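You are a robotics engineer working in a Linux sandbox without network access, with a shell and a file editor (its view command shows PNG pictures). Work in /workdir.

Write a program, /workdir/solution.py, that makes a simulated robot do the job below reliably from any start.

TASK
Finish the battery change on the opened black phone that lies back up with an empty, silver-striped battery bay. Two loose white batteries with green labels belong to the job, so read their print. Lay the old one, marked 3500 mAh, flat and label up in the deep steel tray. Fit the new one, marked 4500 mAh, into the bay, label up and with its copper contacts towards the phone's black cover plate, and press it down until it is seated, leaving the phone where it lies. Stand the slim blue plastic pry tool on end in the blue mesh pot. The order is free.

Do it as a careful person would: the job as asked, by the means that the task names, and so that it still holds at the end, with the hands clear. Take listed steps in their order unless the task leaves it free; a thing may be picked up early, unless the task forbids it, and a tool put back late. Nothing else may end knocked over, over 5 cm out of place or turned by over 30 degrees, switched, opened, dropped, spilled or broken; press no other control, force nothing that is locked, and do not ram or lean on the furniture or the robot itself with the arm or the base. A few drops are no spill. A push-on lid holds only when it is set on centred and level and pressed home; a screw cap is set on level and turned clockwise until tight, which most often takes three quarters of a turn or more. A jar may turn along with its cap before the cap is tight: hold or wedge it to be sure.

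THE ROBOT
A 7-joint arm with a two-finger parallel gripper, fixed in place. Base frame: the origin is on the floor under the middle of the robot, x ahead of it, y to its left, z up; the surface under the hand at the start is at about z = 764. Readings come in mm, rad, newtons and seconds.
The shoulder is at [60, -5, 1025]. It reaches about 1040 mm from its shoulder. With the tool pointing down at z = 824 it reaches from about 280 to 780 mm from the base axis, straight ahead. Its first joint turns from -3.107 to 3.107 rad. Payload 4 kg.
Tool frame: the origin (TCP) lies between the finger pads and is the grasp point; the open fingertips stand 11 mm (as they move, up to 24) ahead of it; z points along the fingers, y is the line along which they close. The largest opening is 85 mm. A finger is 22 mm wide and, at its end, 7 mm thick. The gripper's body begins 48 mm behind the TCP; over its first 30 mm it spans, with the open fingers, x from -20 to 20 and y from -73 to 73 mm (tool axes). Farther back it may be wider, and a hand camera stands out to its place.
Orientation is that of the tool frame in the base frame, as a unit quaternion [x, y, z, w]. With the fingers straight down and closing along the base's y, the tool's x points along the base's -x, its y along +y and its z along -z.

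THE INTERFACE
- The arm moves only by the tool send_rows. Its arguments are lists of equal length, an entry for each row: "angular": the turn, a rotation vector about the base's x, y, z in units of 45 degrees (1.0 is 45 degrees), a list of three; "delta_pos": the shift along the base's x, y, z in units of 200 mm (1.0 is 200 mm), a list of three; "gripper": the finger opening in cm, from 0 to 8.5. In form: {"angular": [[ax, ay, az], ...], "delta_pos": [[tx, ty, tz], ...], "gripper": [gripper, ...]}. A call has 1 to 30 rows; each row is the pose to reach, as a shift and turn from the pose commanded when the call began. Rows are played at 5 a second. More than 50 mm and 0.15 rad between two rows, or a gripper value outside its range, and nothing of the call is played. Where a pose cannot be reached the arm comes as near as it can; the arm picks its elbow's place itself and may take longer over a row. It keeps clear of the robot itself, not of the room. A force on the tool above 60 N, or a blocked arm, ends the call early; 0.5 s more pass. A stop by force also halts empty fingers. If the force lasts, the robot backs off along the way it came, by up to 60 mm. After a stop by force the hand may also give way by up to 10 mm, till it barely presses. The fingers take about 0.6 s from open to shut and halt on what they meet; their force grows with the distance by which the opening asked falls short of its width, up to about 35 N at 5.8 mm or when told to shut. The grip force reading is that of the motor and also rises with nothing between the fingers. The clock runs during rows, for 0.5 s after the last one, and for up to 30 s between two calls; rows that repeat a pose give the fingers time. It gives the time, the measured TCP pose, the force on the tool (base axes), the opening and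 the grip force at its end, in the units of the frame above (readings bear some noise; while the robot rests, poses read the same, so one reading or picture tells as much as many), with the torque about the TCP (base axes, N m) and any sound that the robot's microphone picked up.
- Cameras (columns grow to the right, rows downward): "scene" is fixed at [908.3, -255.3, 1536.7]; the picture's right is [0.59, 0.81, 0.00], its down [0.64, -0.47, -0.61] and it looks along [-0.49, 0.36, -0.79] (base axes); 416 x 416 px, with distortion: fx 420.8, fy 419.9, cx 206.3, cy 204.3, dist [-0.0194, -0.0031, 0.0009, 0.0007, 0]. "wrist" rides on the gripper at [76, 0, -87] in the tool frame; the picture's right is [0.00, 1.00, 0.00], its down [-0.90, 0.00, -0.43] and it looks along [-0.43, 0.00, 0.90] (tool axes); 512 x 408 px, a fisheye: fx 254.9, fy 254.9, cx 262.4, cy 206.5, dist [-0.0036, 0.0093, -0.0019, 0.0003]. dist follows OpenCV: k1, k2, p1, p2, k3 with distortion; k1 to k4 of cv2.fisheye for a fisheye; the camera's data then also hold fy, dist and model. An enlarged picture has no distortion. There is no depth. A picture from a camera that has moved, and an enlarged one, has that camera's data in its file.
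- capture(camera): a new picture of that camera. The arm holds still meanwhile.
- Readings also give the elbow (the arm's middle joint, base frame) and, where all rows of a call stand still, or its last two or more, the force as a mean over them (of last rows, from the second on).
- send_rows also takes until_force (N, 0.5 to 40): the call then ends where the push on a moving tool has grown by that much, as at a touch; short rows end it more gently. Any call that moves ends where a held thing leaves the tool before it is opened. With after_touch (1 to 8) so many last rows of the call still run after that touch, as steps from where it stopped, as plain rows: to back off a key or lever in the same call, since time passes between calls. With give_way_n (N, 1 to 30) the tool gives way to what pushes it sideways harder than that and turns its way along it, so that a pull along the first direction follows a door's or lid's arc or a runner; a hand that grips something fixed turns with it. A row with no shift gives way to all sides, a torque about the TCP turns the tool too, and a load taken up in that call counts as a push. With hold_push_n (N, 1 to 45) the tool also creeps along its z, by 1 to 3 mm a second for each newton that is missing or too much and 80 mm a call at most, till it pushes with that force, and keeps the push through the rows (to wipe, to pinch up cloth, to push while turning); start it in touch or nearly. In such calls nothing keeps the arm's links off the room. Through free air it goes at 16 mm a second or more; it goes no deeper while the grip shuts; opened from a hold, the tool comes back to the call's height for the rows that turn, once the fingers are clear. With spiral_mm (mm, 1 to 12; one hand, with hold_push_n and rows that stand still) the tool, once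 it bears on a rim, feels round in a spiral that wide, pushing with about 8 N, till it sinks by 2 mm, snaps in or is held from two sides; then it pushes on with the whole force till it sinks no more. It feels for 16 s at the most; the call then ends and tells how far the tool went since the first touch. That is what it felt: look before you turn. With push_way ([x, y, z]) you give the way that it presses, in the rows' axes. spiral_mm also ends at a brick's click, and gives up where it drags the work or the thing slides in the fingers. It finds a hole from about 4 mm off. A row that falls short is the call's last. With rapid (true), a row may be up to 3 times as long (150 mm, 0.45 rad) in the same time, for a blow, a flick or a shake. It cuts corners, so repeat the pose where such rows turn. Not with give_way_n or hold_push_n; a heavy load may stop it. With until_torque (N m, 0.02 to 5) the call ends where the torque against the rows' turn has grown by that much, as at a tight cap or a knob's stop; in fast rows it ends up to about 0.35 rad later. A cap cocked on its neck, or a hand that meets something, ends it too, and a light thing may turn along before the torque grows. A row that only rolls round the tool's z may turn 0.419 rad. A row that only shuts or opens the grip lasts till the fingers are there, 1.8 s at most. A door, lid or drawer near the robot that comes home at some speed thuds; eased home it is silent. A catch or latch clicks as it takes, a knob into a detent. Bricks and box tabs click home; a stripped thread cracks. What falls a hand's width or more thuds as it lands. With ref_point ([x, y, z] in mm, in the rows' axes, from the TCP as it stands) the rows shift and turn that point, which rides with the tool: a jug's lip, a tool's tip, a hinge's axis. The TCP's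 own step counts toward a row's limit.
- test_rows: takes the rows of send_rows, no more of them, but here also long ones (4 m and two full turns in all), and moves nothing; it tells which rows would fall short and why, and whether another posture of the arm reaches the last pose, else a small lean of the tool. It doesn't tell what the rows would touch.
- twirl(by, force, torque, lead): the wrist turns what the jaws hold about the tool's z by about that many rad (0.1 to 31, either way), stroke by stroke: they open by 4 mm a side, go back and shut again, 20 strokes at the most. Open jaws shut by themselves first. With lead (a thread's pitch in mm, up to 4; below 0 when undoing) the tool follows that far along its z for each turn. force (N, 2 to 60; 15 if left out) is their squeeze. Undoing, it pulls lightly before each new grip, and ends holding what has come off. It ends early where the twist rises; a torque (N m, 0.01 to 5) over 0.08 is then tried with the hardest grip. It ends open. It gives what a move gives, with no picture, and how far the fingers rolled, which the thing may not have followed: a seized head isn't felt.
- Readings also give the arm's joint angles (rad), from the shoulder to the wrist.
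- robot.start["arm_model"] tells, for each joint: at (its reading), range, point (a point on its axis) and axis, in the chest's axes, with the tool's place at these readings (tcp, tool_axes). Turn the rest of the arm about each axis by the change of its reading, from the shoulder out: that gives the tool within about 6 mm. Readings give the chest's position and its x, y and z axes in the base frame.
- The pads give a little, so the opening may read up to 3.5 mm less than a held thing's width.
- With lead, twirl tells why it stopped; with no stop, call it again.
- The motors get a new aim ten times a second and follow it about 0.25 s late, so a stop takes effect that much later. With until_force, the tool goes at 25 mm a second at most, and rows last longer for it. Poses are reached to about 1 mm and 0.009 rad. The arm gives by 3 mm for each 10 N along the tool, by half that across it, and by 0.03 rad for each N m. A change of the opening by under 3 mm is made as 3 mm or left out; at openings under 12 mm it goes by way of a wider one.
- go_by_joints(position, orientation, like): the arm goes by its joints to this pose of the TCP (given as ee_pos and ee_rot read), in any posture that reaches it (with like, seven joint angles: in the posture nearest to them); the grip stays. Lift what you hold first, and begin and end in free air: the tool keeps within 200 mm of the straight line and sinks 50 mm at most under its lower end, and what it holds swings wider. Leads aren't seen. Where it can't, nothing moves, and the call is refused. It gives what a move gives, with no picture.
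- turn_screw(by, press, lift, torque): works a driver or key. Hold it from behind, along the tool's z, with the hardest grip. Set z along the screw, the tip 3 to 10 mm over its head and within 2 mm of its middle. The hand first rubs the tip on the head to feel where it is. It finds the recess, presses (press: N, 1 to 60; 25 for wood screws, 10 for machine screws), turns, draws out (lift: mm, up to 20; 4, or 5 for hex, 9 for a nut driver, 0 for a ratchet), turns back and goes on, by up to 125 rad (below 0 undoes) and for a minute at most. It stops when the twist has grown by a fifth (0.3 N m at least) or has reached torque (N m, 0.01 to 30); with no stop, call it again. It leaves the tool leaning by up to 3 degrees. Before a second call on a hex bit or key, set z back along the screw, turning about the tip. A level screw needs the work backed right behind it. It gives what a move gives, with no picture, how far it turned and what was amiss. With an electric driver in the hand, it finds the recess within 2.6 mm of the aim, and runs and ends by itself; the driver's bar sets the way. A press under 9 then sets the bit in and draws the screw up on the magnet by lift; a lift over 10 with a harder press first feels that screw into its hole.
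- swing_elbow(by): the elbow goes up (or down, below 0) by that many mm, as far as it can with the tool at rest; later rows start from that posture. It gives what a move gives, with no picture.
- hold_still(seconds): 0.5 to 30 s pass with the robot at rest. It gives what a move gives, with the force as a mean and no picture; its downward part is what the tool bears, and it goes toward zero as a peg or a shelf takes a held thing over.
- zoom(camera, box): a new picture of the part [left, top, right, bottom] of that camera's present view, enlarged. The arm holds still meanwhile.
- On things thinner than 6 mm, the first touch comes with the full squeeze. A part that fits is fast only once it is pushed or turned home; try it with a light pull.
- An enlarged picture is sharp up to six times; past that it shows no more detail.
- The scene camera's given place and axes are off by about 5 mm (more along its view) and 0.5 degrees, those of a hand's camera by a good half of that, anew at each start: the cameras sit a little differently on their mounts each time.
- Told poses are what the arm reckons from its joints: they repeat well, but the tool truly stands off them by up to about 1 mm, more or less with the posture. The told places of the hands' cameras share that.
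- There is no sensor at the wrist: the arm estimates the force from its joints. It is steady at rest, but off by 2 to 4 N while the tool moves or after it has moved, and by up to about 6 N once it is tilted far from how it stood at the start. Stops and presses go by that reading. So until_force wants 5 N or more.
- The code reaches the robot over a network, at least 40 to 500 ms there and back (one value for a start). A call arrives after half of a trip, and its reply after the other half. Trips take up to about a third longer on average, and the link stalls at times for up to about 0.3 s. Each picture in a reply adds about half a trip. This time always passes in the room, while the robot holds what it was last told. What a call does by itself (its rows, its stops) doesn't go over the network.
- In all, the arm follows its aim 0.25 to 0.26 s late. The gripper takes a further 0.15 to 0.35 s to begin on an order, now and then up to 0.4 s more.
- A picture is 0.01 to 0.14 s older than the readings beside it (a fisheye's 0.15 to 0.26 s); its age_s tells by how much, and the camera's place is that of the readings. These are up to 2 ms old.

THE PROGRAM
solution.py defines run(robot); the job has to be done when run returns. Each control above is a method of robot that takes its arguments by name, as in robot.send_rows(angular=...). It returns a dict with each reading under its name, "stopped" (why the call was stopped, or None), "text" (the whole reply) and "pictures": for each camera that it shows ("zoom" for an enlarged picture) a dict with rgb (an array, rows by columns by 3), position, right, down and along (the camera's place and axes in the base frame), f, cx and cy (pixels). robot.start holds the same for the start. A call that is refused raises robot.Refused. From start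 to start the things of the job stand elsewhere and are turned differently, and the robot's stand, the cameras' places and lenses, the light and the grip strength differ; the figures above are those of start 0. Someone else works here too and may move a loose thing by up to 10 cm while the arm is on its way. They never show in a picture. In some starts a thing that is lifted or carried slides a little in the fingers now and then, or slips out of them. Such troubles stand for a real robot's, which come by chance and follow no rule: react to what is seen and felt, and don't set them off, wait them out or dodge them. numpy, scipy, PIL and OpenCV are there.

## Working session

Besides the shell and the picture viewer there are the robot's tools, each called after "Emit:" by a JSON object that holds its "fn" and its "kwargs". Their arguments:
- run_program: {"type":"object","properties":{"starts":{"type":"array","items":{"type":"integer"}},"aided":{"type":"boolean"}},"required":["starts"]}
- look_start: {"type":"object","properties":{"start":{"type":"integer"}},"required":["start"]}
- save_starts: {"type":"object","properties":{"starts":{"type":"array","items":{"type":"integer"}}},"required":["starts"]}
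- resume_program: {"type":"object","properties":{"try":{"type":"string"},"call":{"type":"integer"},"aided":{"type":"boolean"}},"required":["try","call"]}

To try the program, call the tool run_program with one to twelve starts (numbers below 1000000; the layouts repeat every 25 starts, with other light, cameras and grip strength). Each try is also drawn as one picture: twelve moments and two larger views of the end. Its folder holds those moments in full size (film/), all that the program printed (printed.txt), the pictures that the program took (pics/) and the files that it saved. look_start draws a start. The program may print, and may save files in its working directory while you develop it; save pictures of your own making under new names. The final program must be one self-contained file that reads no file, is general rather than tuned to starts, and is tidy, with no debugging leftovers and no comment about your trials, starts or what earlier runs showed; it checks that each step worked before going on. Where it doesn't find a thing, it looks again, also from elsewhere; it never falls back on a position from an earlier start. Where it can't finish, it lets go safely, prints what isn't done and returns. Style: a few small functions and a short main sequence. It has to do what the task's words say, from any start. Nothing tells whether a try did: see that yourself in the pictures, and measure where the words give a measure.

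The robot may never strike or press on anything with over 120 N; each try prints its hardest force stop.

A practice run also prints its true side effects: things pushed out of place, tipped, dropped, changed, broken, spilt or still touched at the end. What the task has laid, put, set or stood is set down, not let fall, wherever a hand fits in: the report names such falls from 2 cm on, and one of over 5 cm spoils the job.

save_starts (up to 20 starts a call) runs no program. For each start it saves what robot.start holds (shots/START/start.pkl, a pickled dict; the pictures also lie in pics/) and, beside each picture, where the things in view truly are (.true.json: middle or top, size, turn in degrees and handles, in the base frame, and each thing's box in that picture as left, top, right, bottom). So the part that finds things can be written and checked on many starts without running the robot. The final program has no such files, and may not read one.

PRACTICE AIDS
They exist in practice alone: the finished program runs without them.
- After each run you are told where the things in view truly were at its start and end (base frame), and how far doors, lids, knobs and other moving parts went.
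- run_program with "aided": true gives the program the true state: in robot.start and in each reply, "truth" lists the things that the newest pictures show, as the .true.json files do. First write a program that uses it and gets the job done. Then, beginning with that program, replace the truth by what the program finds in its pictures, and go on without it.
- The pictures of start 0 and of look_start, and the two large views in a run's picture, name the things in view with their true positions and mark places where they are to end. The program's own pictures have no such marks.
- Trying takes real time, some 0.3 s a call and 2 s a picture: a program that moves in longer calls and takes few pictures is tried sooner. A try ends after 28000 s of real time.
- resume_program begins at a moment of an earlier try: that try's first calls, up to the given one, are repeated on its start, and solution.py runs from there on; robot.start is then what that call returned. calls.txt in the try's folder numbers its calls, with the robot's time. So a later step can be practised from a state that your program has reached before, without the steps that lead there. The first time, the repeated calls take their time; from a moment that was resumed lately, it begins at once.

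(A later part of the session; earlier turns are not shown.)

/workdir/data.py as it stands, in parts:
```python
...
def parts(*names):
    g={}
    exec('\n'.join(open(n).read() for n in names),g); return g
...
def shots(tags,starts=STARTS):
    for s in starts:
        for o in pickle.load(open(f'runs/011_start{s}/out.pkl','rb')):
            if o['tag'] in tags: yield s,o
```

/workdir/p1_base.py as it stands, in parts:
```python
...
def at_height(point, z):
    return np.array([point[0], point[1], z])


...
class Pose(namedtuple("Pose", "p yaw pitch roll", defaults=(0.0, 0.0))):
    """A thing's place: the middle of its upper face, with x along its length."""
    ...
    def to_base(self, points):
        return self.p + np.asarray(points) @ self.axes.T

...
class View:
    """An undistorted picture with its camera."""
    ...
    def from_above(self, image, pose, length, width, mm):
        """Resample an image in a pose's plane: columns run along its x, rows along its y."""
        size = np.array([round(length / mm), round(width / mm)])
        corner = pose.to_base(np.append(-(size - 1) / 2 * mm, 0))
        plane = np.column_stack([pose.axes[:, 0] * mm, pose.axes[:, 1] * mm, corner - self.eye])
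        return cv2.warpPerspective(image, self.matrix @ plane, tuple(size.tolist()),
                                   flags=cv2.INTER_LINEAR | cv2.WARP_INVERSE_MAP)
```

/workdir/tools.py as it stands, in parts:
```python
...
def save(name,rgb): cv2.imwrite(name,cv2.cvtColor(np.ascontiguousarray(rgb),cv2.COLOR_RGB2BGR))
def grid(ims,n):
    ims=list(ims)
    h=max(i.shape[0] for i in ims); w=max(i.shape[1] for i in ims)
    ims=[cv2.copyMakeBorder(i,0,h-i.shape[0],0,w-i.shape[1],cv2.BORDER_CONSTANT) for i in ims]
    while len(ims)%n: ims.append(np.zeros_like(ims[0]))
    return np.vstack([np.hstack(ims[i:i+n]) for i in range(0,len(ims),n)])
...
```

View /workdir/view/a.png

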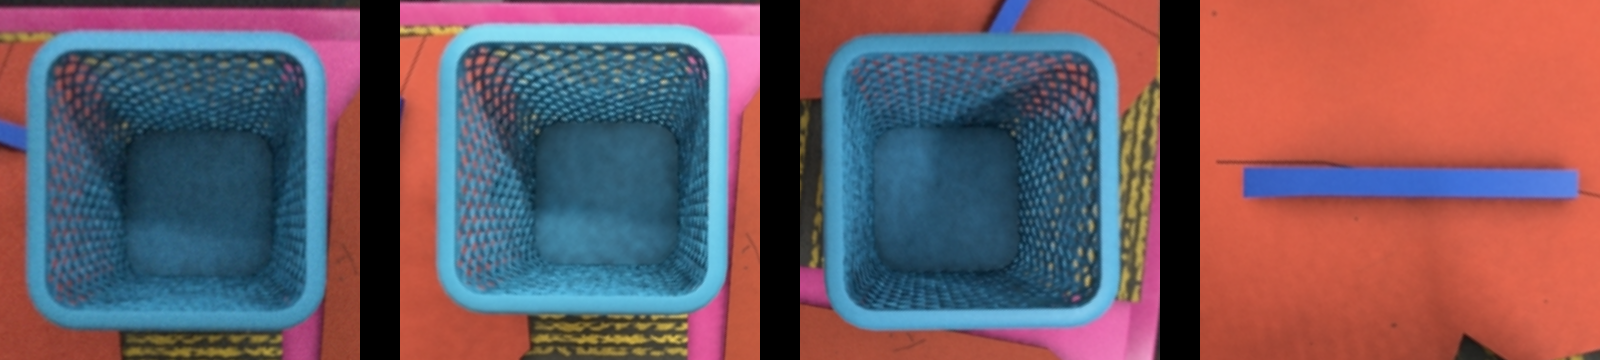

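```bash
cd /workdir && ls && cat p1_base.py && cat tools.py data.py collect.py
```

```text
collect.py
data.py
dev.py
exp.py
p1_base.py
pics
runs
shots
solution.py
start0
tools.py
view
"""Finish a phone's battery change: old battery into the tray, new one into the bay, pry tool into the pot.

Lengths are in mm and angles in degrees. The hand's orientation is given by its heading (the side its
camera stands out to) and its tilt (positive raises the camera's side).
"""
from collections import namedtuple

import cv2
import numpy as np
from scipy.optimize import least_squares
from scipy.spatial.transform import Rotation

UP = np.array([0.0, 0.0, 1.0])
BENCH = 764.0                 # rough height of the bench; contacts are found by touch
TRAVEL = BENCH + 140          # the empty hand clears everything on the bench at this height


class Trouble(Exception):
    """A step did not work out and has to be looked at again."""


# ---------------------------------------------------------------- geometry

def wrap(angle, period=360):
    return (angle + period / 2) % period - period / 2


def unit(angle):
    return np.array([np.cos(np.radians(angle)), np.sin(np.radians(angle)), 0.0])


def bearing(vector):
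    return np.degrees(np.arctan2(vector[1], vector[0]))


def at_height(point, z):
    return np.array([point[0], point[1], z])


def turn(yaw, pitch=0.0, roll=0.0):
    return Rotation.from_euler("ZYX", [yaw, pitch, roll], degrees=True).as_matrix()


def hand_axes(heading, tilt=0.0, roll=0.0):
    return turn(heading, -tilt, roll + 180)


def tip_reach(opening):
    """How far the fingertips stand ahead of the TCP."""
    return float(np.interp(opening, [20, 40, 60, 70, 85], [24.2, 22.4, 18.8, 16.1, 11.0]))


class Pose(namedtuple("Pose", "p yaw pitch roll", defaults=(0.0, 0.0))):
    """A thing's place: the middle of its upper face, with x along its length."""

    @property
    def axes(self):
        return turn(self.yaw, self.pitch, self.roll)

    @property
    def lean(self):
        return np.degrees(np.arccos(np.clip(self.axes[2, 2], -1, 1)))

    def to_base(self, points):
        return self.p + np.asarray(points) @ self.axes.T

    def to_own(self, points):
        return (np.asarray(points) - self.p) @ self.axes


# ---------------------------------------------------------------- the arm and its camera

class Arm:
    def __init__(self, robot):
        self.robot, self.state, self.opening = robot, robot.start, 85.0
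        self.sounds = ""
        self.camera_error = np.zeros(3)
        self.lens = lens = robot.start["pictures"]["wrist"]
        self.camera_place = (lens["position"] - self.pos) @ self.axes
        self.camera_axes = np.array([lens["right"], lens["down"], lens["along"]]) @ self.axes

    @property
    def pos(self):
        return np.array(self.state["ee_pos"], float)

    @property
    def axes(self):
        return Rotation.from_quat(self.state["ee_rot"]).as_matrix()

    @property
    def angles(self):
        """Heading, tilt and roll; the heading counts whole turns the way the last joint does."""
        heading, pitch, roll = Rotation.from_matrix(self.axes).as_euler("ZYX", degrees=True)
        near = bearing(self.pos) + np.degrees(self.state["joint angles"][6])
        return np.array([near + wrap(heading - near), -pitch, wrap(roll - 180)])

    @property
    def width(self):
        return self.state["gripper_width"]

    @property
    def push(self):
        return np.array(self.state.get("mean force", self.state["contact_force"]), float)

    def play(self, shifts, turns, **options):
        """Play rows of shifts and turns from the present pose; tell whether a touch ended them."""
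        done_shift, done_turn = np.zeros(3), Rotation.identity()
        for first in range(0, len(shifts), 30):
            rows = range(first, min(first + 30, len(shifts)))
            self.state = self.robot.send_rows(
                delta_pos=[((shifts[i] - done_shift) / 200).tolist() for i in rows],
                angular=[((turns[i] * done_turn.inv()).as_rotvec(degrees=True) / 45).tolist() for i in rows],
                gripper=[self.opening / 10] * len(rows), **options)
            self.sounds += str(self.state.get("heard", ""))
            stop = self.state["stopped"]
            if stop and "as was asked" in stop:
                return True
            if stop:
                raise Trouble(stop.split(";")[0])
            done_shift, done_turn = shifts[rows[-1]], turns[rows[-1]]
        return False

    @staticmethod
    def ramp(rows, rest):
        """Shares of a move row by row, eased in and out, with some rows at rest after it."""
        speeds = [0.5] + [1.0] * int(rows) + [0.5]
        return list(np.cumsum(speeds) / sum(speeds)) + [1.0] * rest

    def go(self, point, heading, tilt=0.0, roll=0.0, step=40.0, rest=1, **options):
        """Move in a straight line, turning the way round that keeps the last joint within its range."""
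        start, shift, back = self.angles, point - self.pos, self.axes.T
        change = np.array([bearing(point) + wrap(heading - bearing(point)), tilt, roll]) - start
        shares = self.ramp(max(np.linalg.norm(shift) / step, np.linalg.norm(change) / 7.5), rest)
        turns = [Rotation.from_matrix(hand_axes(*(start + k * change)) @ back) for k in shares]
        return self.play([k * shift for k in shares], turns, **options)

    def shift(self, vector, step=40.0, rest=1, spin=0.0, **options):
        """Move by a vector and turn about the vertical, from the pose last commanded."""
        shares = self.ramp(max(np.linalg.norm(vector) / step, abs(spin) / 7.5), rest)
        turns = [Rotation.from_rotvec(k * spin * UP, degrees=True) for k in shares]
        return self.play([k * np.asarray(vector) for k in shares], turns, **options)

    def touch(self, depth):
        """Go down slowly by this much at most; tell whether something was met."""
        return self.shift(-depth * UP, step=2.5, until_force=6)

    def set_opening(self, opening):
        self.opening = opening
        self.shift(np.zeros(3), rest=2)

    def look(self, point, radius):
        """An enlarged picture of the hand's camera that takes in this much round a point."""
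        eye = self.pos + self.axes @ self.camera_place
        rays = np.array([point + radius * unit(a) - eye for a in range(0, 360, 30)]) @ self.axes @ self.camera_axes.T
        off_axis = np.hypot(rays[:, 0], rays[:, 1])
        pixels = rays[:, :2] * (self.lens["f"] * np.arctan2(off_axis, rays[:, 2]) / off_axis)[:, None]
        pixels = np.clip(pixels, -170, 170) + [self.lens["cx"], self.lens["cy"]]
        low, high = pixels.min(0), pixels.max(0)
        return self.zoom(np.r_[low, np.maximum(high, low + 30)])

    def zoom(self, box):
        picture = self.robot.zoom(camera="wrist", box=[int(v) for v in box])["pictures"]["zoom"]
        return View(picture, self.axes @ self.camera_error)


class View:
    """An undistorted picture with its camera."""

    def __init__(self, picture, error=0.0):
        self.rgb = np.asarray(picture["rgb"], np.float32)
        self.eye = np.array(picture["position"], float) - error
        lens = np.array([[picture["f"], 0, picture["cx"]], [0, picture["f"], picture["cy"]], [0, 0, 1]])
        self.matrix = lens @ np.array([picture["right"], picture["down"], picture["along"]])

    def pixels(self, points):
        rays = (points - self.eye) @ self.matrix.T
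        return rays[..., :2] / np.maximum(rays[..., 2:], 1e-6)

    def rays(self, pixels):
        pixels = np.asarray(pixels, float)
        return np.concatenate([pixels, np.ones_like(pixels[..., :1])], -1) @ np.linalg.inv(self.matrix).T

    def on_level(self, pixels, z):
        rays = self.rays(pixels)
        return self.eye + rays * (z - self.eye[2]) / rays[..., 2:]

    def from_above(self, image, pose, length, width, mm):
        """Resample an image in a pose's plane: columns run along its x, rows along its y."""
        size = np.array([round(length / mm), round(width / mm)])
        corner = pose.to_base(np.append(-(size - 1) / 2 * mm, 0))
        plane = np.column_stack([pose.axes[:, 0] * mm, pose.axes[:, 1] * mm, corner - self.eye])
        return cv2.warpPerspective(image, self.matrix @ plane, tuple(size.tolist()),
                                   flags=cv2.INTER_LINEAR | cv2.WARP_INVERSE_MAP)
import pickle, json, numpy as np, cv2
def load(s):
    return pickle.load(open(f'shots/{s}/start.pkl','rb'))
def truth(s):
    out={}
    for c in ('scene','wrist'):
        for t in json.load(open(f'shots/{s}/pics/000_{c}.true.json'))['things']:
            out.setdefault(t['name'],t)
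    return out
def save(name,rgb): cv2.imwrite(name,cv2.cvtColor(np.ascontiguousarray(rgb),cv2.COLOR_RGB2BGR))
def grid(ims,n):
    ims=list(ims)
    h=max(i.shape[0] for i in ims); w=max(i.shape[1] for i in ims)
    ims=[cv2.copyMakeBorder(i,0,h-i.shape[0],0,w-i.shape[1],cv2.BORDER_CONSTANT) for i in ims]
    while len(ims)%n: ims.append(np.zeros_like(ims[0]))
    return np.vstack([np.hstack(ims[i:i+n]) for i in range(0,len(ims),n)])
def rd(f): return cv2.cvtColor(cv2.imread(f),cv2.COLOR_BGR2RGB)
def project(pic,P):
    P=np.asarray(P,float); d=P-np.asarray(pic['position'])
    x,y,z=d@np.asarray(pic['right']),d@np.asarray(pic['down']),d@np.asarray(pic['along'])
    k=pic.get('dist')
    if pic.get('model')=='fisheye':
        r=np.hypot(x,y)+1e-9; th=np.arctan2(r,z); t2=th*th
        s=th*(1+t2*(k[0]+t2*(k[1]+t2*(k[2]+t2*k[3]))))/r
        u,v=x*s,y*s
    else:
        z=np.maximum(z,1e-6); u,v=x/z,y/z
        if k is not None:
            r2=u*u+v*v; g=1+r2*(k[0]+r2*(k[1]+r2*k[4]))
            u,v=u*g+2*k[2]*u*v+k[3]*(r2+2*u*u),v*g+k[2]*(r2+2*v*v)+2*k[3]*u*v
    return np.stack([u*pic['f']+pic['cx'],v*pic.get('fy',pic['f'])+pic['cy']],-1)
def ortho(pic,c,yaw,w,h,res):
    """image up = direction yaw(deg); w,h mm; res px/mm"""
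    a=np.radians(yaw); up=np.array([np.cos(a),np.sin(a),0]); rt=np.array([np.sin(a),-np.cos(a),0])
    nx,ny=int(w*res),int(h*res)
    X,Y=np.meshgrid((np.arange(nx)-(nx-1)/2)/res,(np.arange(ny)-(ny-1)/2)/res)
    P=np.asarray(c,float)+X[...,None]*rt-Y[...,None]*up
    uv=project(pic,P).astype(np.float32)
    return cv2.remap(pic['rgb'],uv[...,0],uv[...,1],cv2.INTER_CUBIC)
def loadpic(f):
    d=json.load(open(f+'.json')); d['rgb']=rd(f+'.png'); return d
def ruler(im,res,step=10):
    im=im.copy(); h,w=im.shape[:2]
    for k in range(-30,31):
        x=int(round((w-1)/2+k*step*res)); y=int(round((h-1)/2-k*step*res))
        if 0<=x<w: cv2.line(im,(x,0),(x,12),(255,255,0),1); cv2.putText(im,str(k*step),(x-8,24),0,0.35,(255,255,0),1)
        if 0<=y<h: cv2.line(im,(0,y),(12,y),(255,255,0),1); cv2.putText(im,str(k*step),(14,y+3),0,0.35,(255,255,0),1)
    return im
import pickle,glob,numpy as np,cv2
from tools import save,grid,rd
def parts(*names):
    g={}
    exec('\n'.join(open(n).read() for n in names),g); return g
STARTS=(8,10,11,5,16,20,1,15)
def shots(tags,starts=STARTS):
    for s in starts:
        for o in pickle.load(open(f'runs/011_start{s}/out.pkl','rb')):
            if o['tag'] in tags: yield s,o
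import pickle
def run(robot):
    a=Arm(robot); out=[]; T={t['name']:t for t in robot.start['truth']}
    zoom=robot.zoom
    class R:
        def __getattr__(s,k): return getattr(robot,k)
        def zoom(s,**k):
            r=zoom(**k); T.update({t['name']:t for t in r['truth']})
            out.append(dict(tag=tag,pic=r['pictures']['zoom'],pos=a.pos,axes=a.axes,T=dict(T))); return r
    a.robot=R()
    a.go(at_height(a.pos,1120),a.angles[0])
    for az in (-5,20,45):
        a.go(at_height(500*unit(az),1120),az,10,rest=2); tag='survey'
        a.zoom([122,10,402,290])
    for name,tag,z,rad in (('steel wash tray','tray',TRAVEL+20,110),('old 3500 mAh battery','old',TRAVEL,110),('smartphone','phone',TRAVEL,120),('new 4500 mAh battery','new',TRAVEL,110),('pry tool','pry',TRAVEL,110),('mesh tool pot','pot',TRAVEL+50,100)):
        if name not in T: print('missing',name); continue
        c=at_height(T[name]['centre'],T[name]['foot_top_z'][1]); az=bearing(c)
        a.go(at_height(c-50*unit(az),z),az,rest=2)
        a.look(c,rad)
        if tag in ('old','new'): tag+='2'; a.look(c,55)
        if tag=='phone':
            b=c-18*unit(T[name]['yaw']+90); tag='bay'
            for h in (az,az+120,az-120):
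                a.go(at_height(b-20*unit(h),840),h,rest=2); a.look(b,62)
            a.go(at_height(a.pos,TRAVEL),az)
    pickle.dump(out,open('out.pkl','wb'))
    a.go(np.array([400,-250,1000.]),-30)
```

```bash
cd /workdir && cat dev.py && cat exp.py
```

```text
import numpy as np, pickle
from scipy.spatial.transform import Rotation as Rot
np.set_printoptions(suppress=True,precision=2)
def ori(h,t=0): return Rot.from_euler('ZY',[h,-t],degrees=True).as_matrix()@np.diag([1.,-1,-1])
def unit(a): return np.array([np.cos(np.radians(a)),np.sin(np.radians(a)),0])
def wrap(a): return (a+180)%360-180
def tip(w): return np.interp(w,[0,20,40,60,70,85],[24.2,24.2,22.4,18.8,16.1,11])
class Arm:
    def __init__(s,robot):
        s.r=robot; s.last=robot.start; s.grip=min(85,robot.start['gripper_width'])
    def pos(s): return np.array(s.last['ee_pos'],float)
    def rot(s): return Rot.from_quat(s.last['ee_rot']).as_matrix()
    def ht(s):
        R=s.rot(); h=np.degrees(np.arctan2(R[0,1],-R[1,1])); t=np.degrees(np.arctan2(R[2,0],-R[2,2]))
        p=s.pos(); near=np.degrees(np.arctan2(p[1],p[0]-60)+s.last['joint angles'][6])
        return near+wrap(h-near),t
    def send(s,d,w,tag='',**kw):
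        for i in range(0,len(d),30):
            d0=d[i-1] if i else 0; w0=Rot.from_rotvec(w[i-1] if i else [0,0,0])
            s.last=s.r.send_rows(angular=[((Rot.from_rotvec(k)*w0.inv()).as_rotvec()/(np.pi/4)).tolist() for k in w[i:i+30]],delta_pos=[((k-d0)/200).tolist() for k in d[i:i+30]],gripper=[s.grip/10]*len(d[i:i+30]),**kw)
            if s.last['stopped']: break
        l=s.last
        extra={k:v for k,v in l.items() if not k.startswith('stopped') and k not in ('mean force','t','ee_pos','ee_rot','contact_force','torque','gripper_width','gripper_force','joint angles','elbow','chest position','chest axes','stopped','text','pictures','truth') and not k.startswith('joints allow')}
        if tag or l['stopped']: print(tag,l['t'],s.pos(),np.array(s.ht()),(l['stopped'] or '')[17:40],'F',l['contact_force'],'w',l['gripper_width'],l['gripper_force'],'j7',l['joint angles'][6],extra or '')
        return l
    def go(s,p,h=None,t=0,grip=None,step=40,hold=1,**kw):
        if grip is not None: s.grip=grip
        p0,R0=s.pos(),s.rot(); h0,t0=s.ht(); p=np.array(p,float)
        if h is None: h=h0
        else:
            az=np.degrees(np.arctan2(p[1],p[0]-60)); h=az+wrap(h-az)
        n=int(max(np.linalg.norm(p-p0)/step,np.hypot(h-h0,t-t0)/7.5))+1
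        f=[(i+1)/n for i in range(n)]+[1]*hold
        return s.send([(p-p0)*k for k in f],[Rot.from_matrix(ori(h0+(h-h0)*k,t0+(t-t0)*k)@R0.T).as_rotvec() for k in f],**kw)
    def by(s,d,grip=None,step=40,hold=1,**kw):
        if grip is not None: s.grip=grip
        d=np.array(d,float); n=int(np.linalg.norm(d)/step)+1
        f=[(i+1)/n for i in range(n)]+[1]*hold
        return s.send([d*k for k in f],[np.zeros(3)]*len(f),**kw)
    def touch(s,depth,f=6): return s.by([0,0,-depth],step=2.5,until_force=f,tag='touch')
    def jaws(s,g): return s.by([0,0,0],grip=g,hold=3,tag='jaws')
def things(r): return {t['name']:t for t in r['truth']}
Z=np.array([0,0,1.])
def show(robot,box=[152,110,372,330]):
    r=robot.zoom(camera='wrist',box=box)
    for t in r.get('truth',[]):
        if any(w in t['name'] for w in WATCH): print('    ',t['name'],t['centre'],t['yaw'],t['tilt'],t['foot_top_z'])
def scene(robot,P,half=35):
    pic=robot.start['pictures'].get('scene') or robot.capture(camera='scene')['pictures']['scene']; d=np.array(P)-pic['position']
    u=d@pic['right']/(d@pic['along'])*pic['f']+pic['cx']; v=d@pic['down']/(d@pic['along'])*pic['f']+pic['cy']
    return robot.zoom(camera='scene',box=[int(max(u-half,0)),int(max(v-half,0)),int(min(u+half,416)),int(min(v+half,416))])

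def tru(a,name):
    r=a.r.capture(camera='wrist'); T=things(r)
    if name not in T: T=things(a.r.capture(camera='scene'))
    t=T.get(name)
    if t: print('    ',name[:8],t['centre'],t['yaw'],t['tilt'],t['foot_top_z'],'in tool',(np.array(t['centre'])-a.pos())@a.rot(),'w',a.last['gripper_width'])
    return t
WATCH=['new','smartphone']
def run(robot):
    a=Arm(robot); a.grip=67; name='new 4500 mAh battery'
    a.by(-Z*2); a.jaws(0); a.by(Z*6,step=1.5,tag='lift'); a.by(Z*14,step=5,tag='lift'); tru(a,name); a.by(Z*50,tag='lift'); tru(a,name)
    c=np.array([559,50,770.])-17.3*unit(45); h=-135
    a.go([c[0],c[1],850],h)
    for i in range(2): a.go([c[0],c[1],800],h,tag='hover')
    show(robot)
    a.touch(20); show(robot)
    a.jaws(68); a.by(Z*30); show(robot)
    a.jaws(0)
    a.touch(35)
    for i in range(8):
        r=a.by(-Z*3,hold=2,tag='press')
    a.by(Z*54); a.jaws(85); show(robot)
```

```bash
cd /workdir && cat > v1.py <<'E'
from data import *
ims=[cv2.resize(o['pic']['rgb'],(400,400),interpolation=cv2.INTER_AREA) for s,o in shots(('survey',),(8,10,11,5))]
save('view/a.png',grid(ims,3))
ims=[cv2.resize(o['pic']['rgb'],(400,400),interpolation=cv2.INTER_AREA) for s,o in shots(('tray','old','phone','new','pry','pot'),(8,5))]
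save('view/b.png',grid(ims,4))
E
python v1.py
```

```text
(no output)
```

View /workdir/view/a.png

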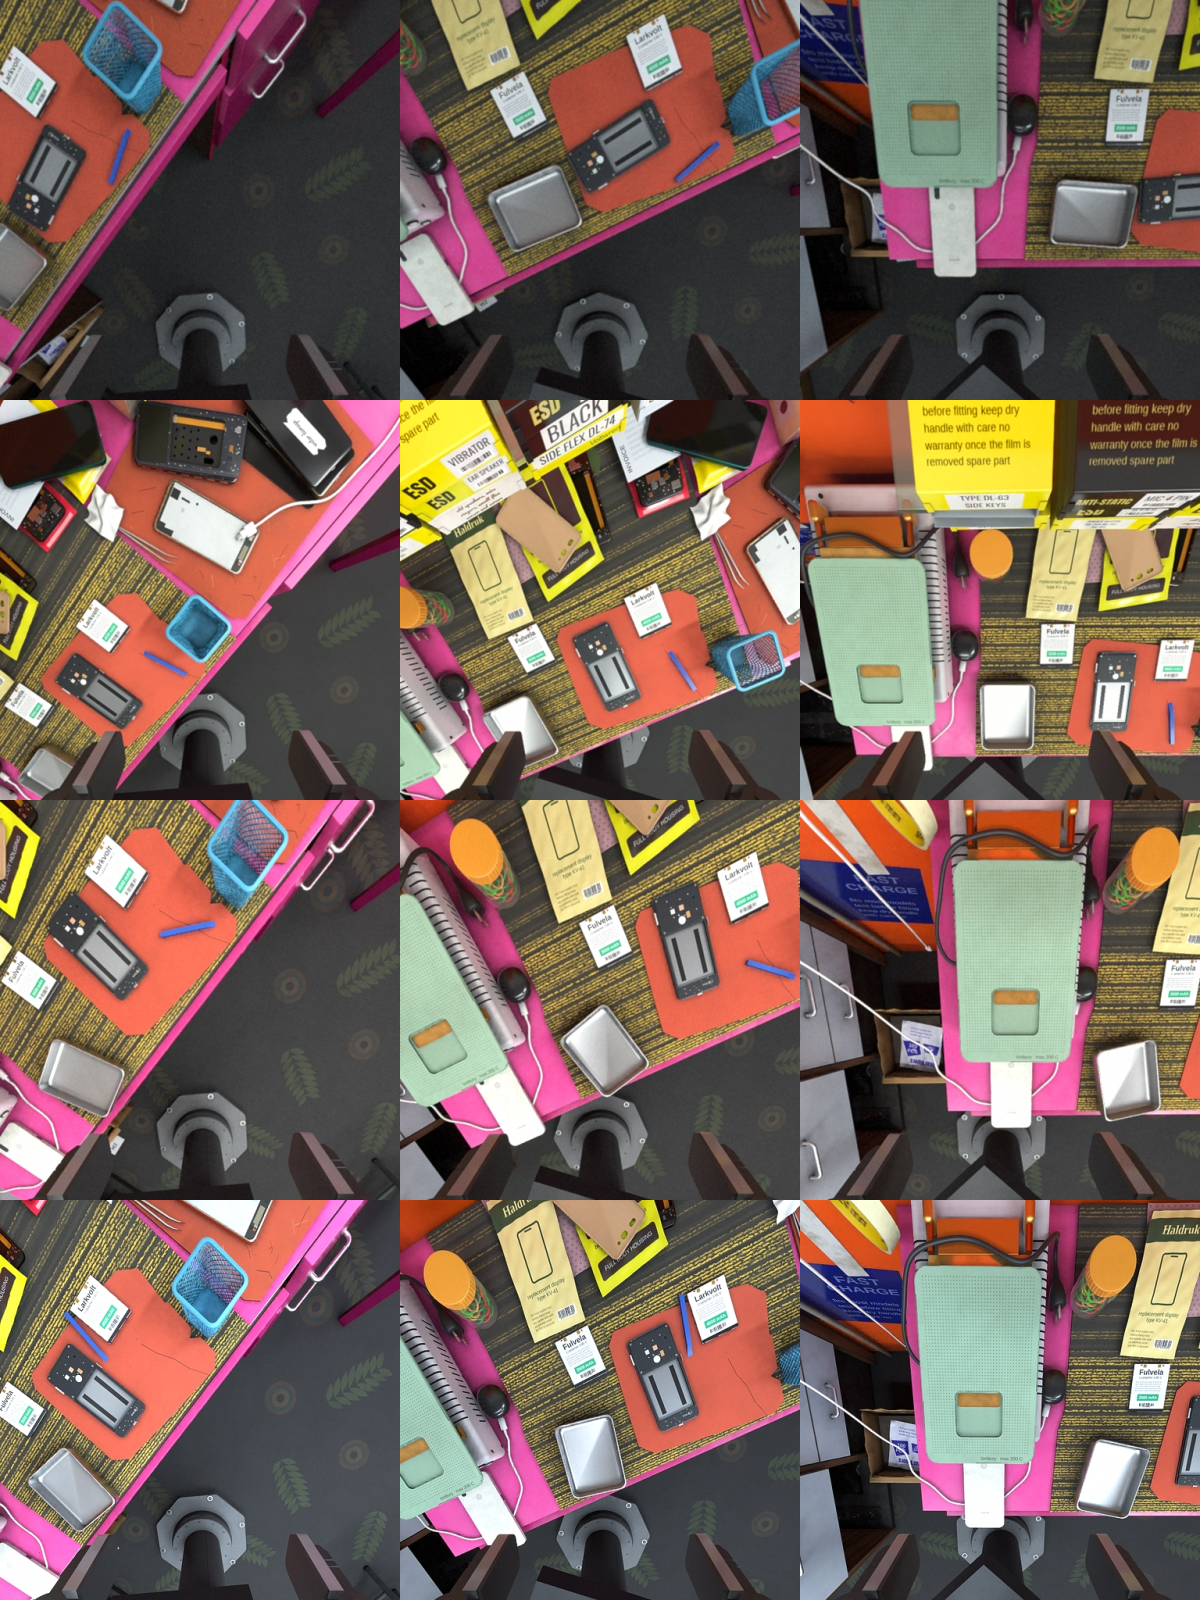

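View /workdir/view/b.png

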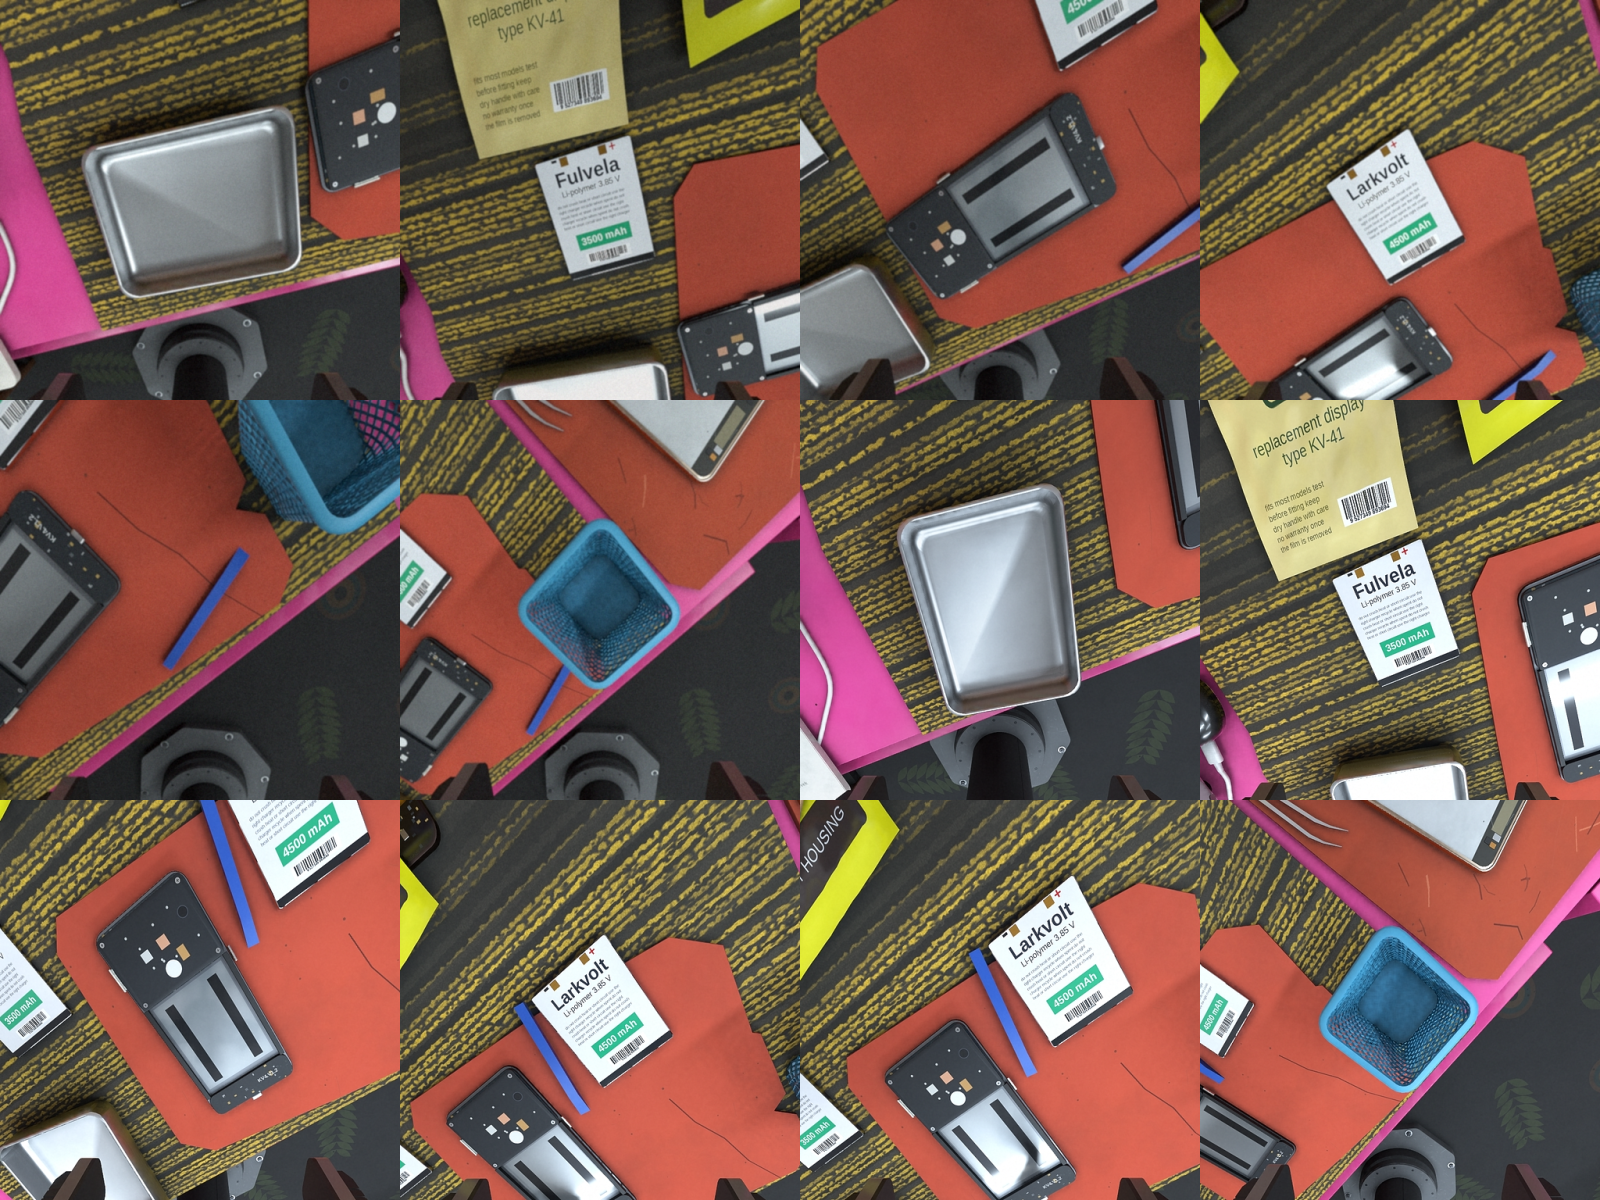

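```bash
cd /workdir && cat > v2.py <<'E'
from data import *
g=parts('p1_base.py'); globals().update(g)
ims=[]
for s,o in shots(('bay',)):
    t=o['T']['smartphone']; v=View(o['pic'])
    P=Pose(at_height(t['centre'],769.5),t['yaw']+90)
    P=Pose(P.to_base([-10,0,0]),P.yaw)
    ims.append(v.from_above(v.rgb,P,130,90,0.35).astype(np.uint8))
save('view/a.png',grid(ims,4))
E
python v2.py
```

```text
(no output)
```

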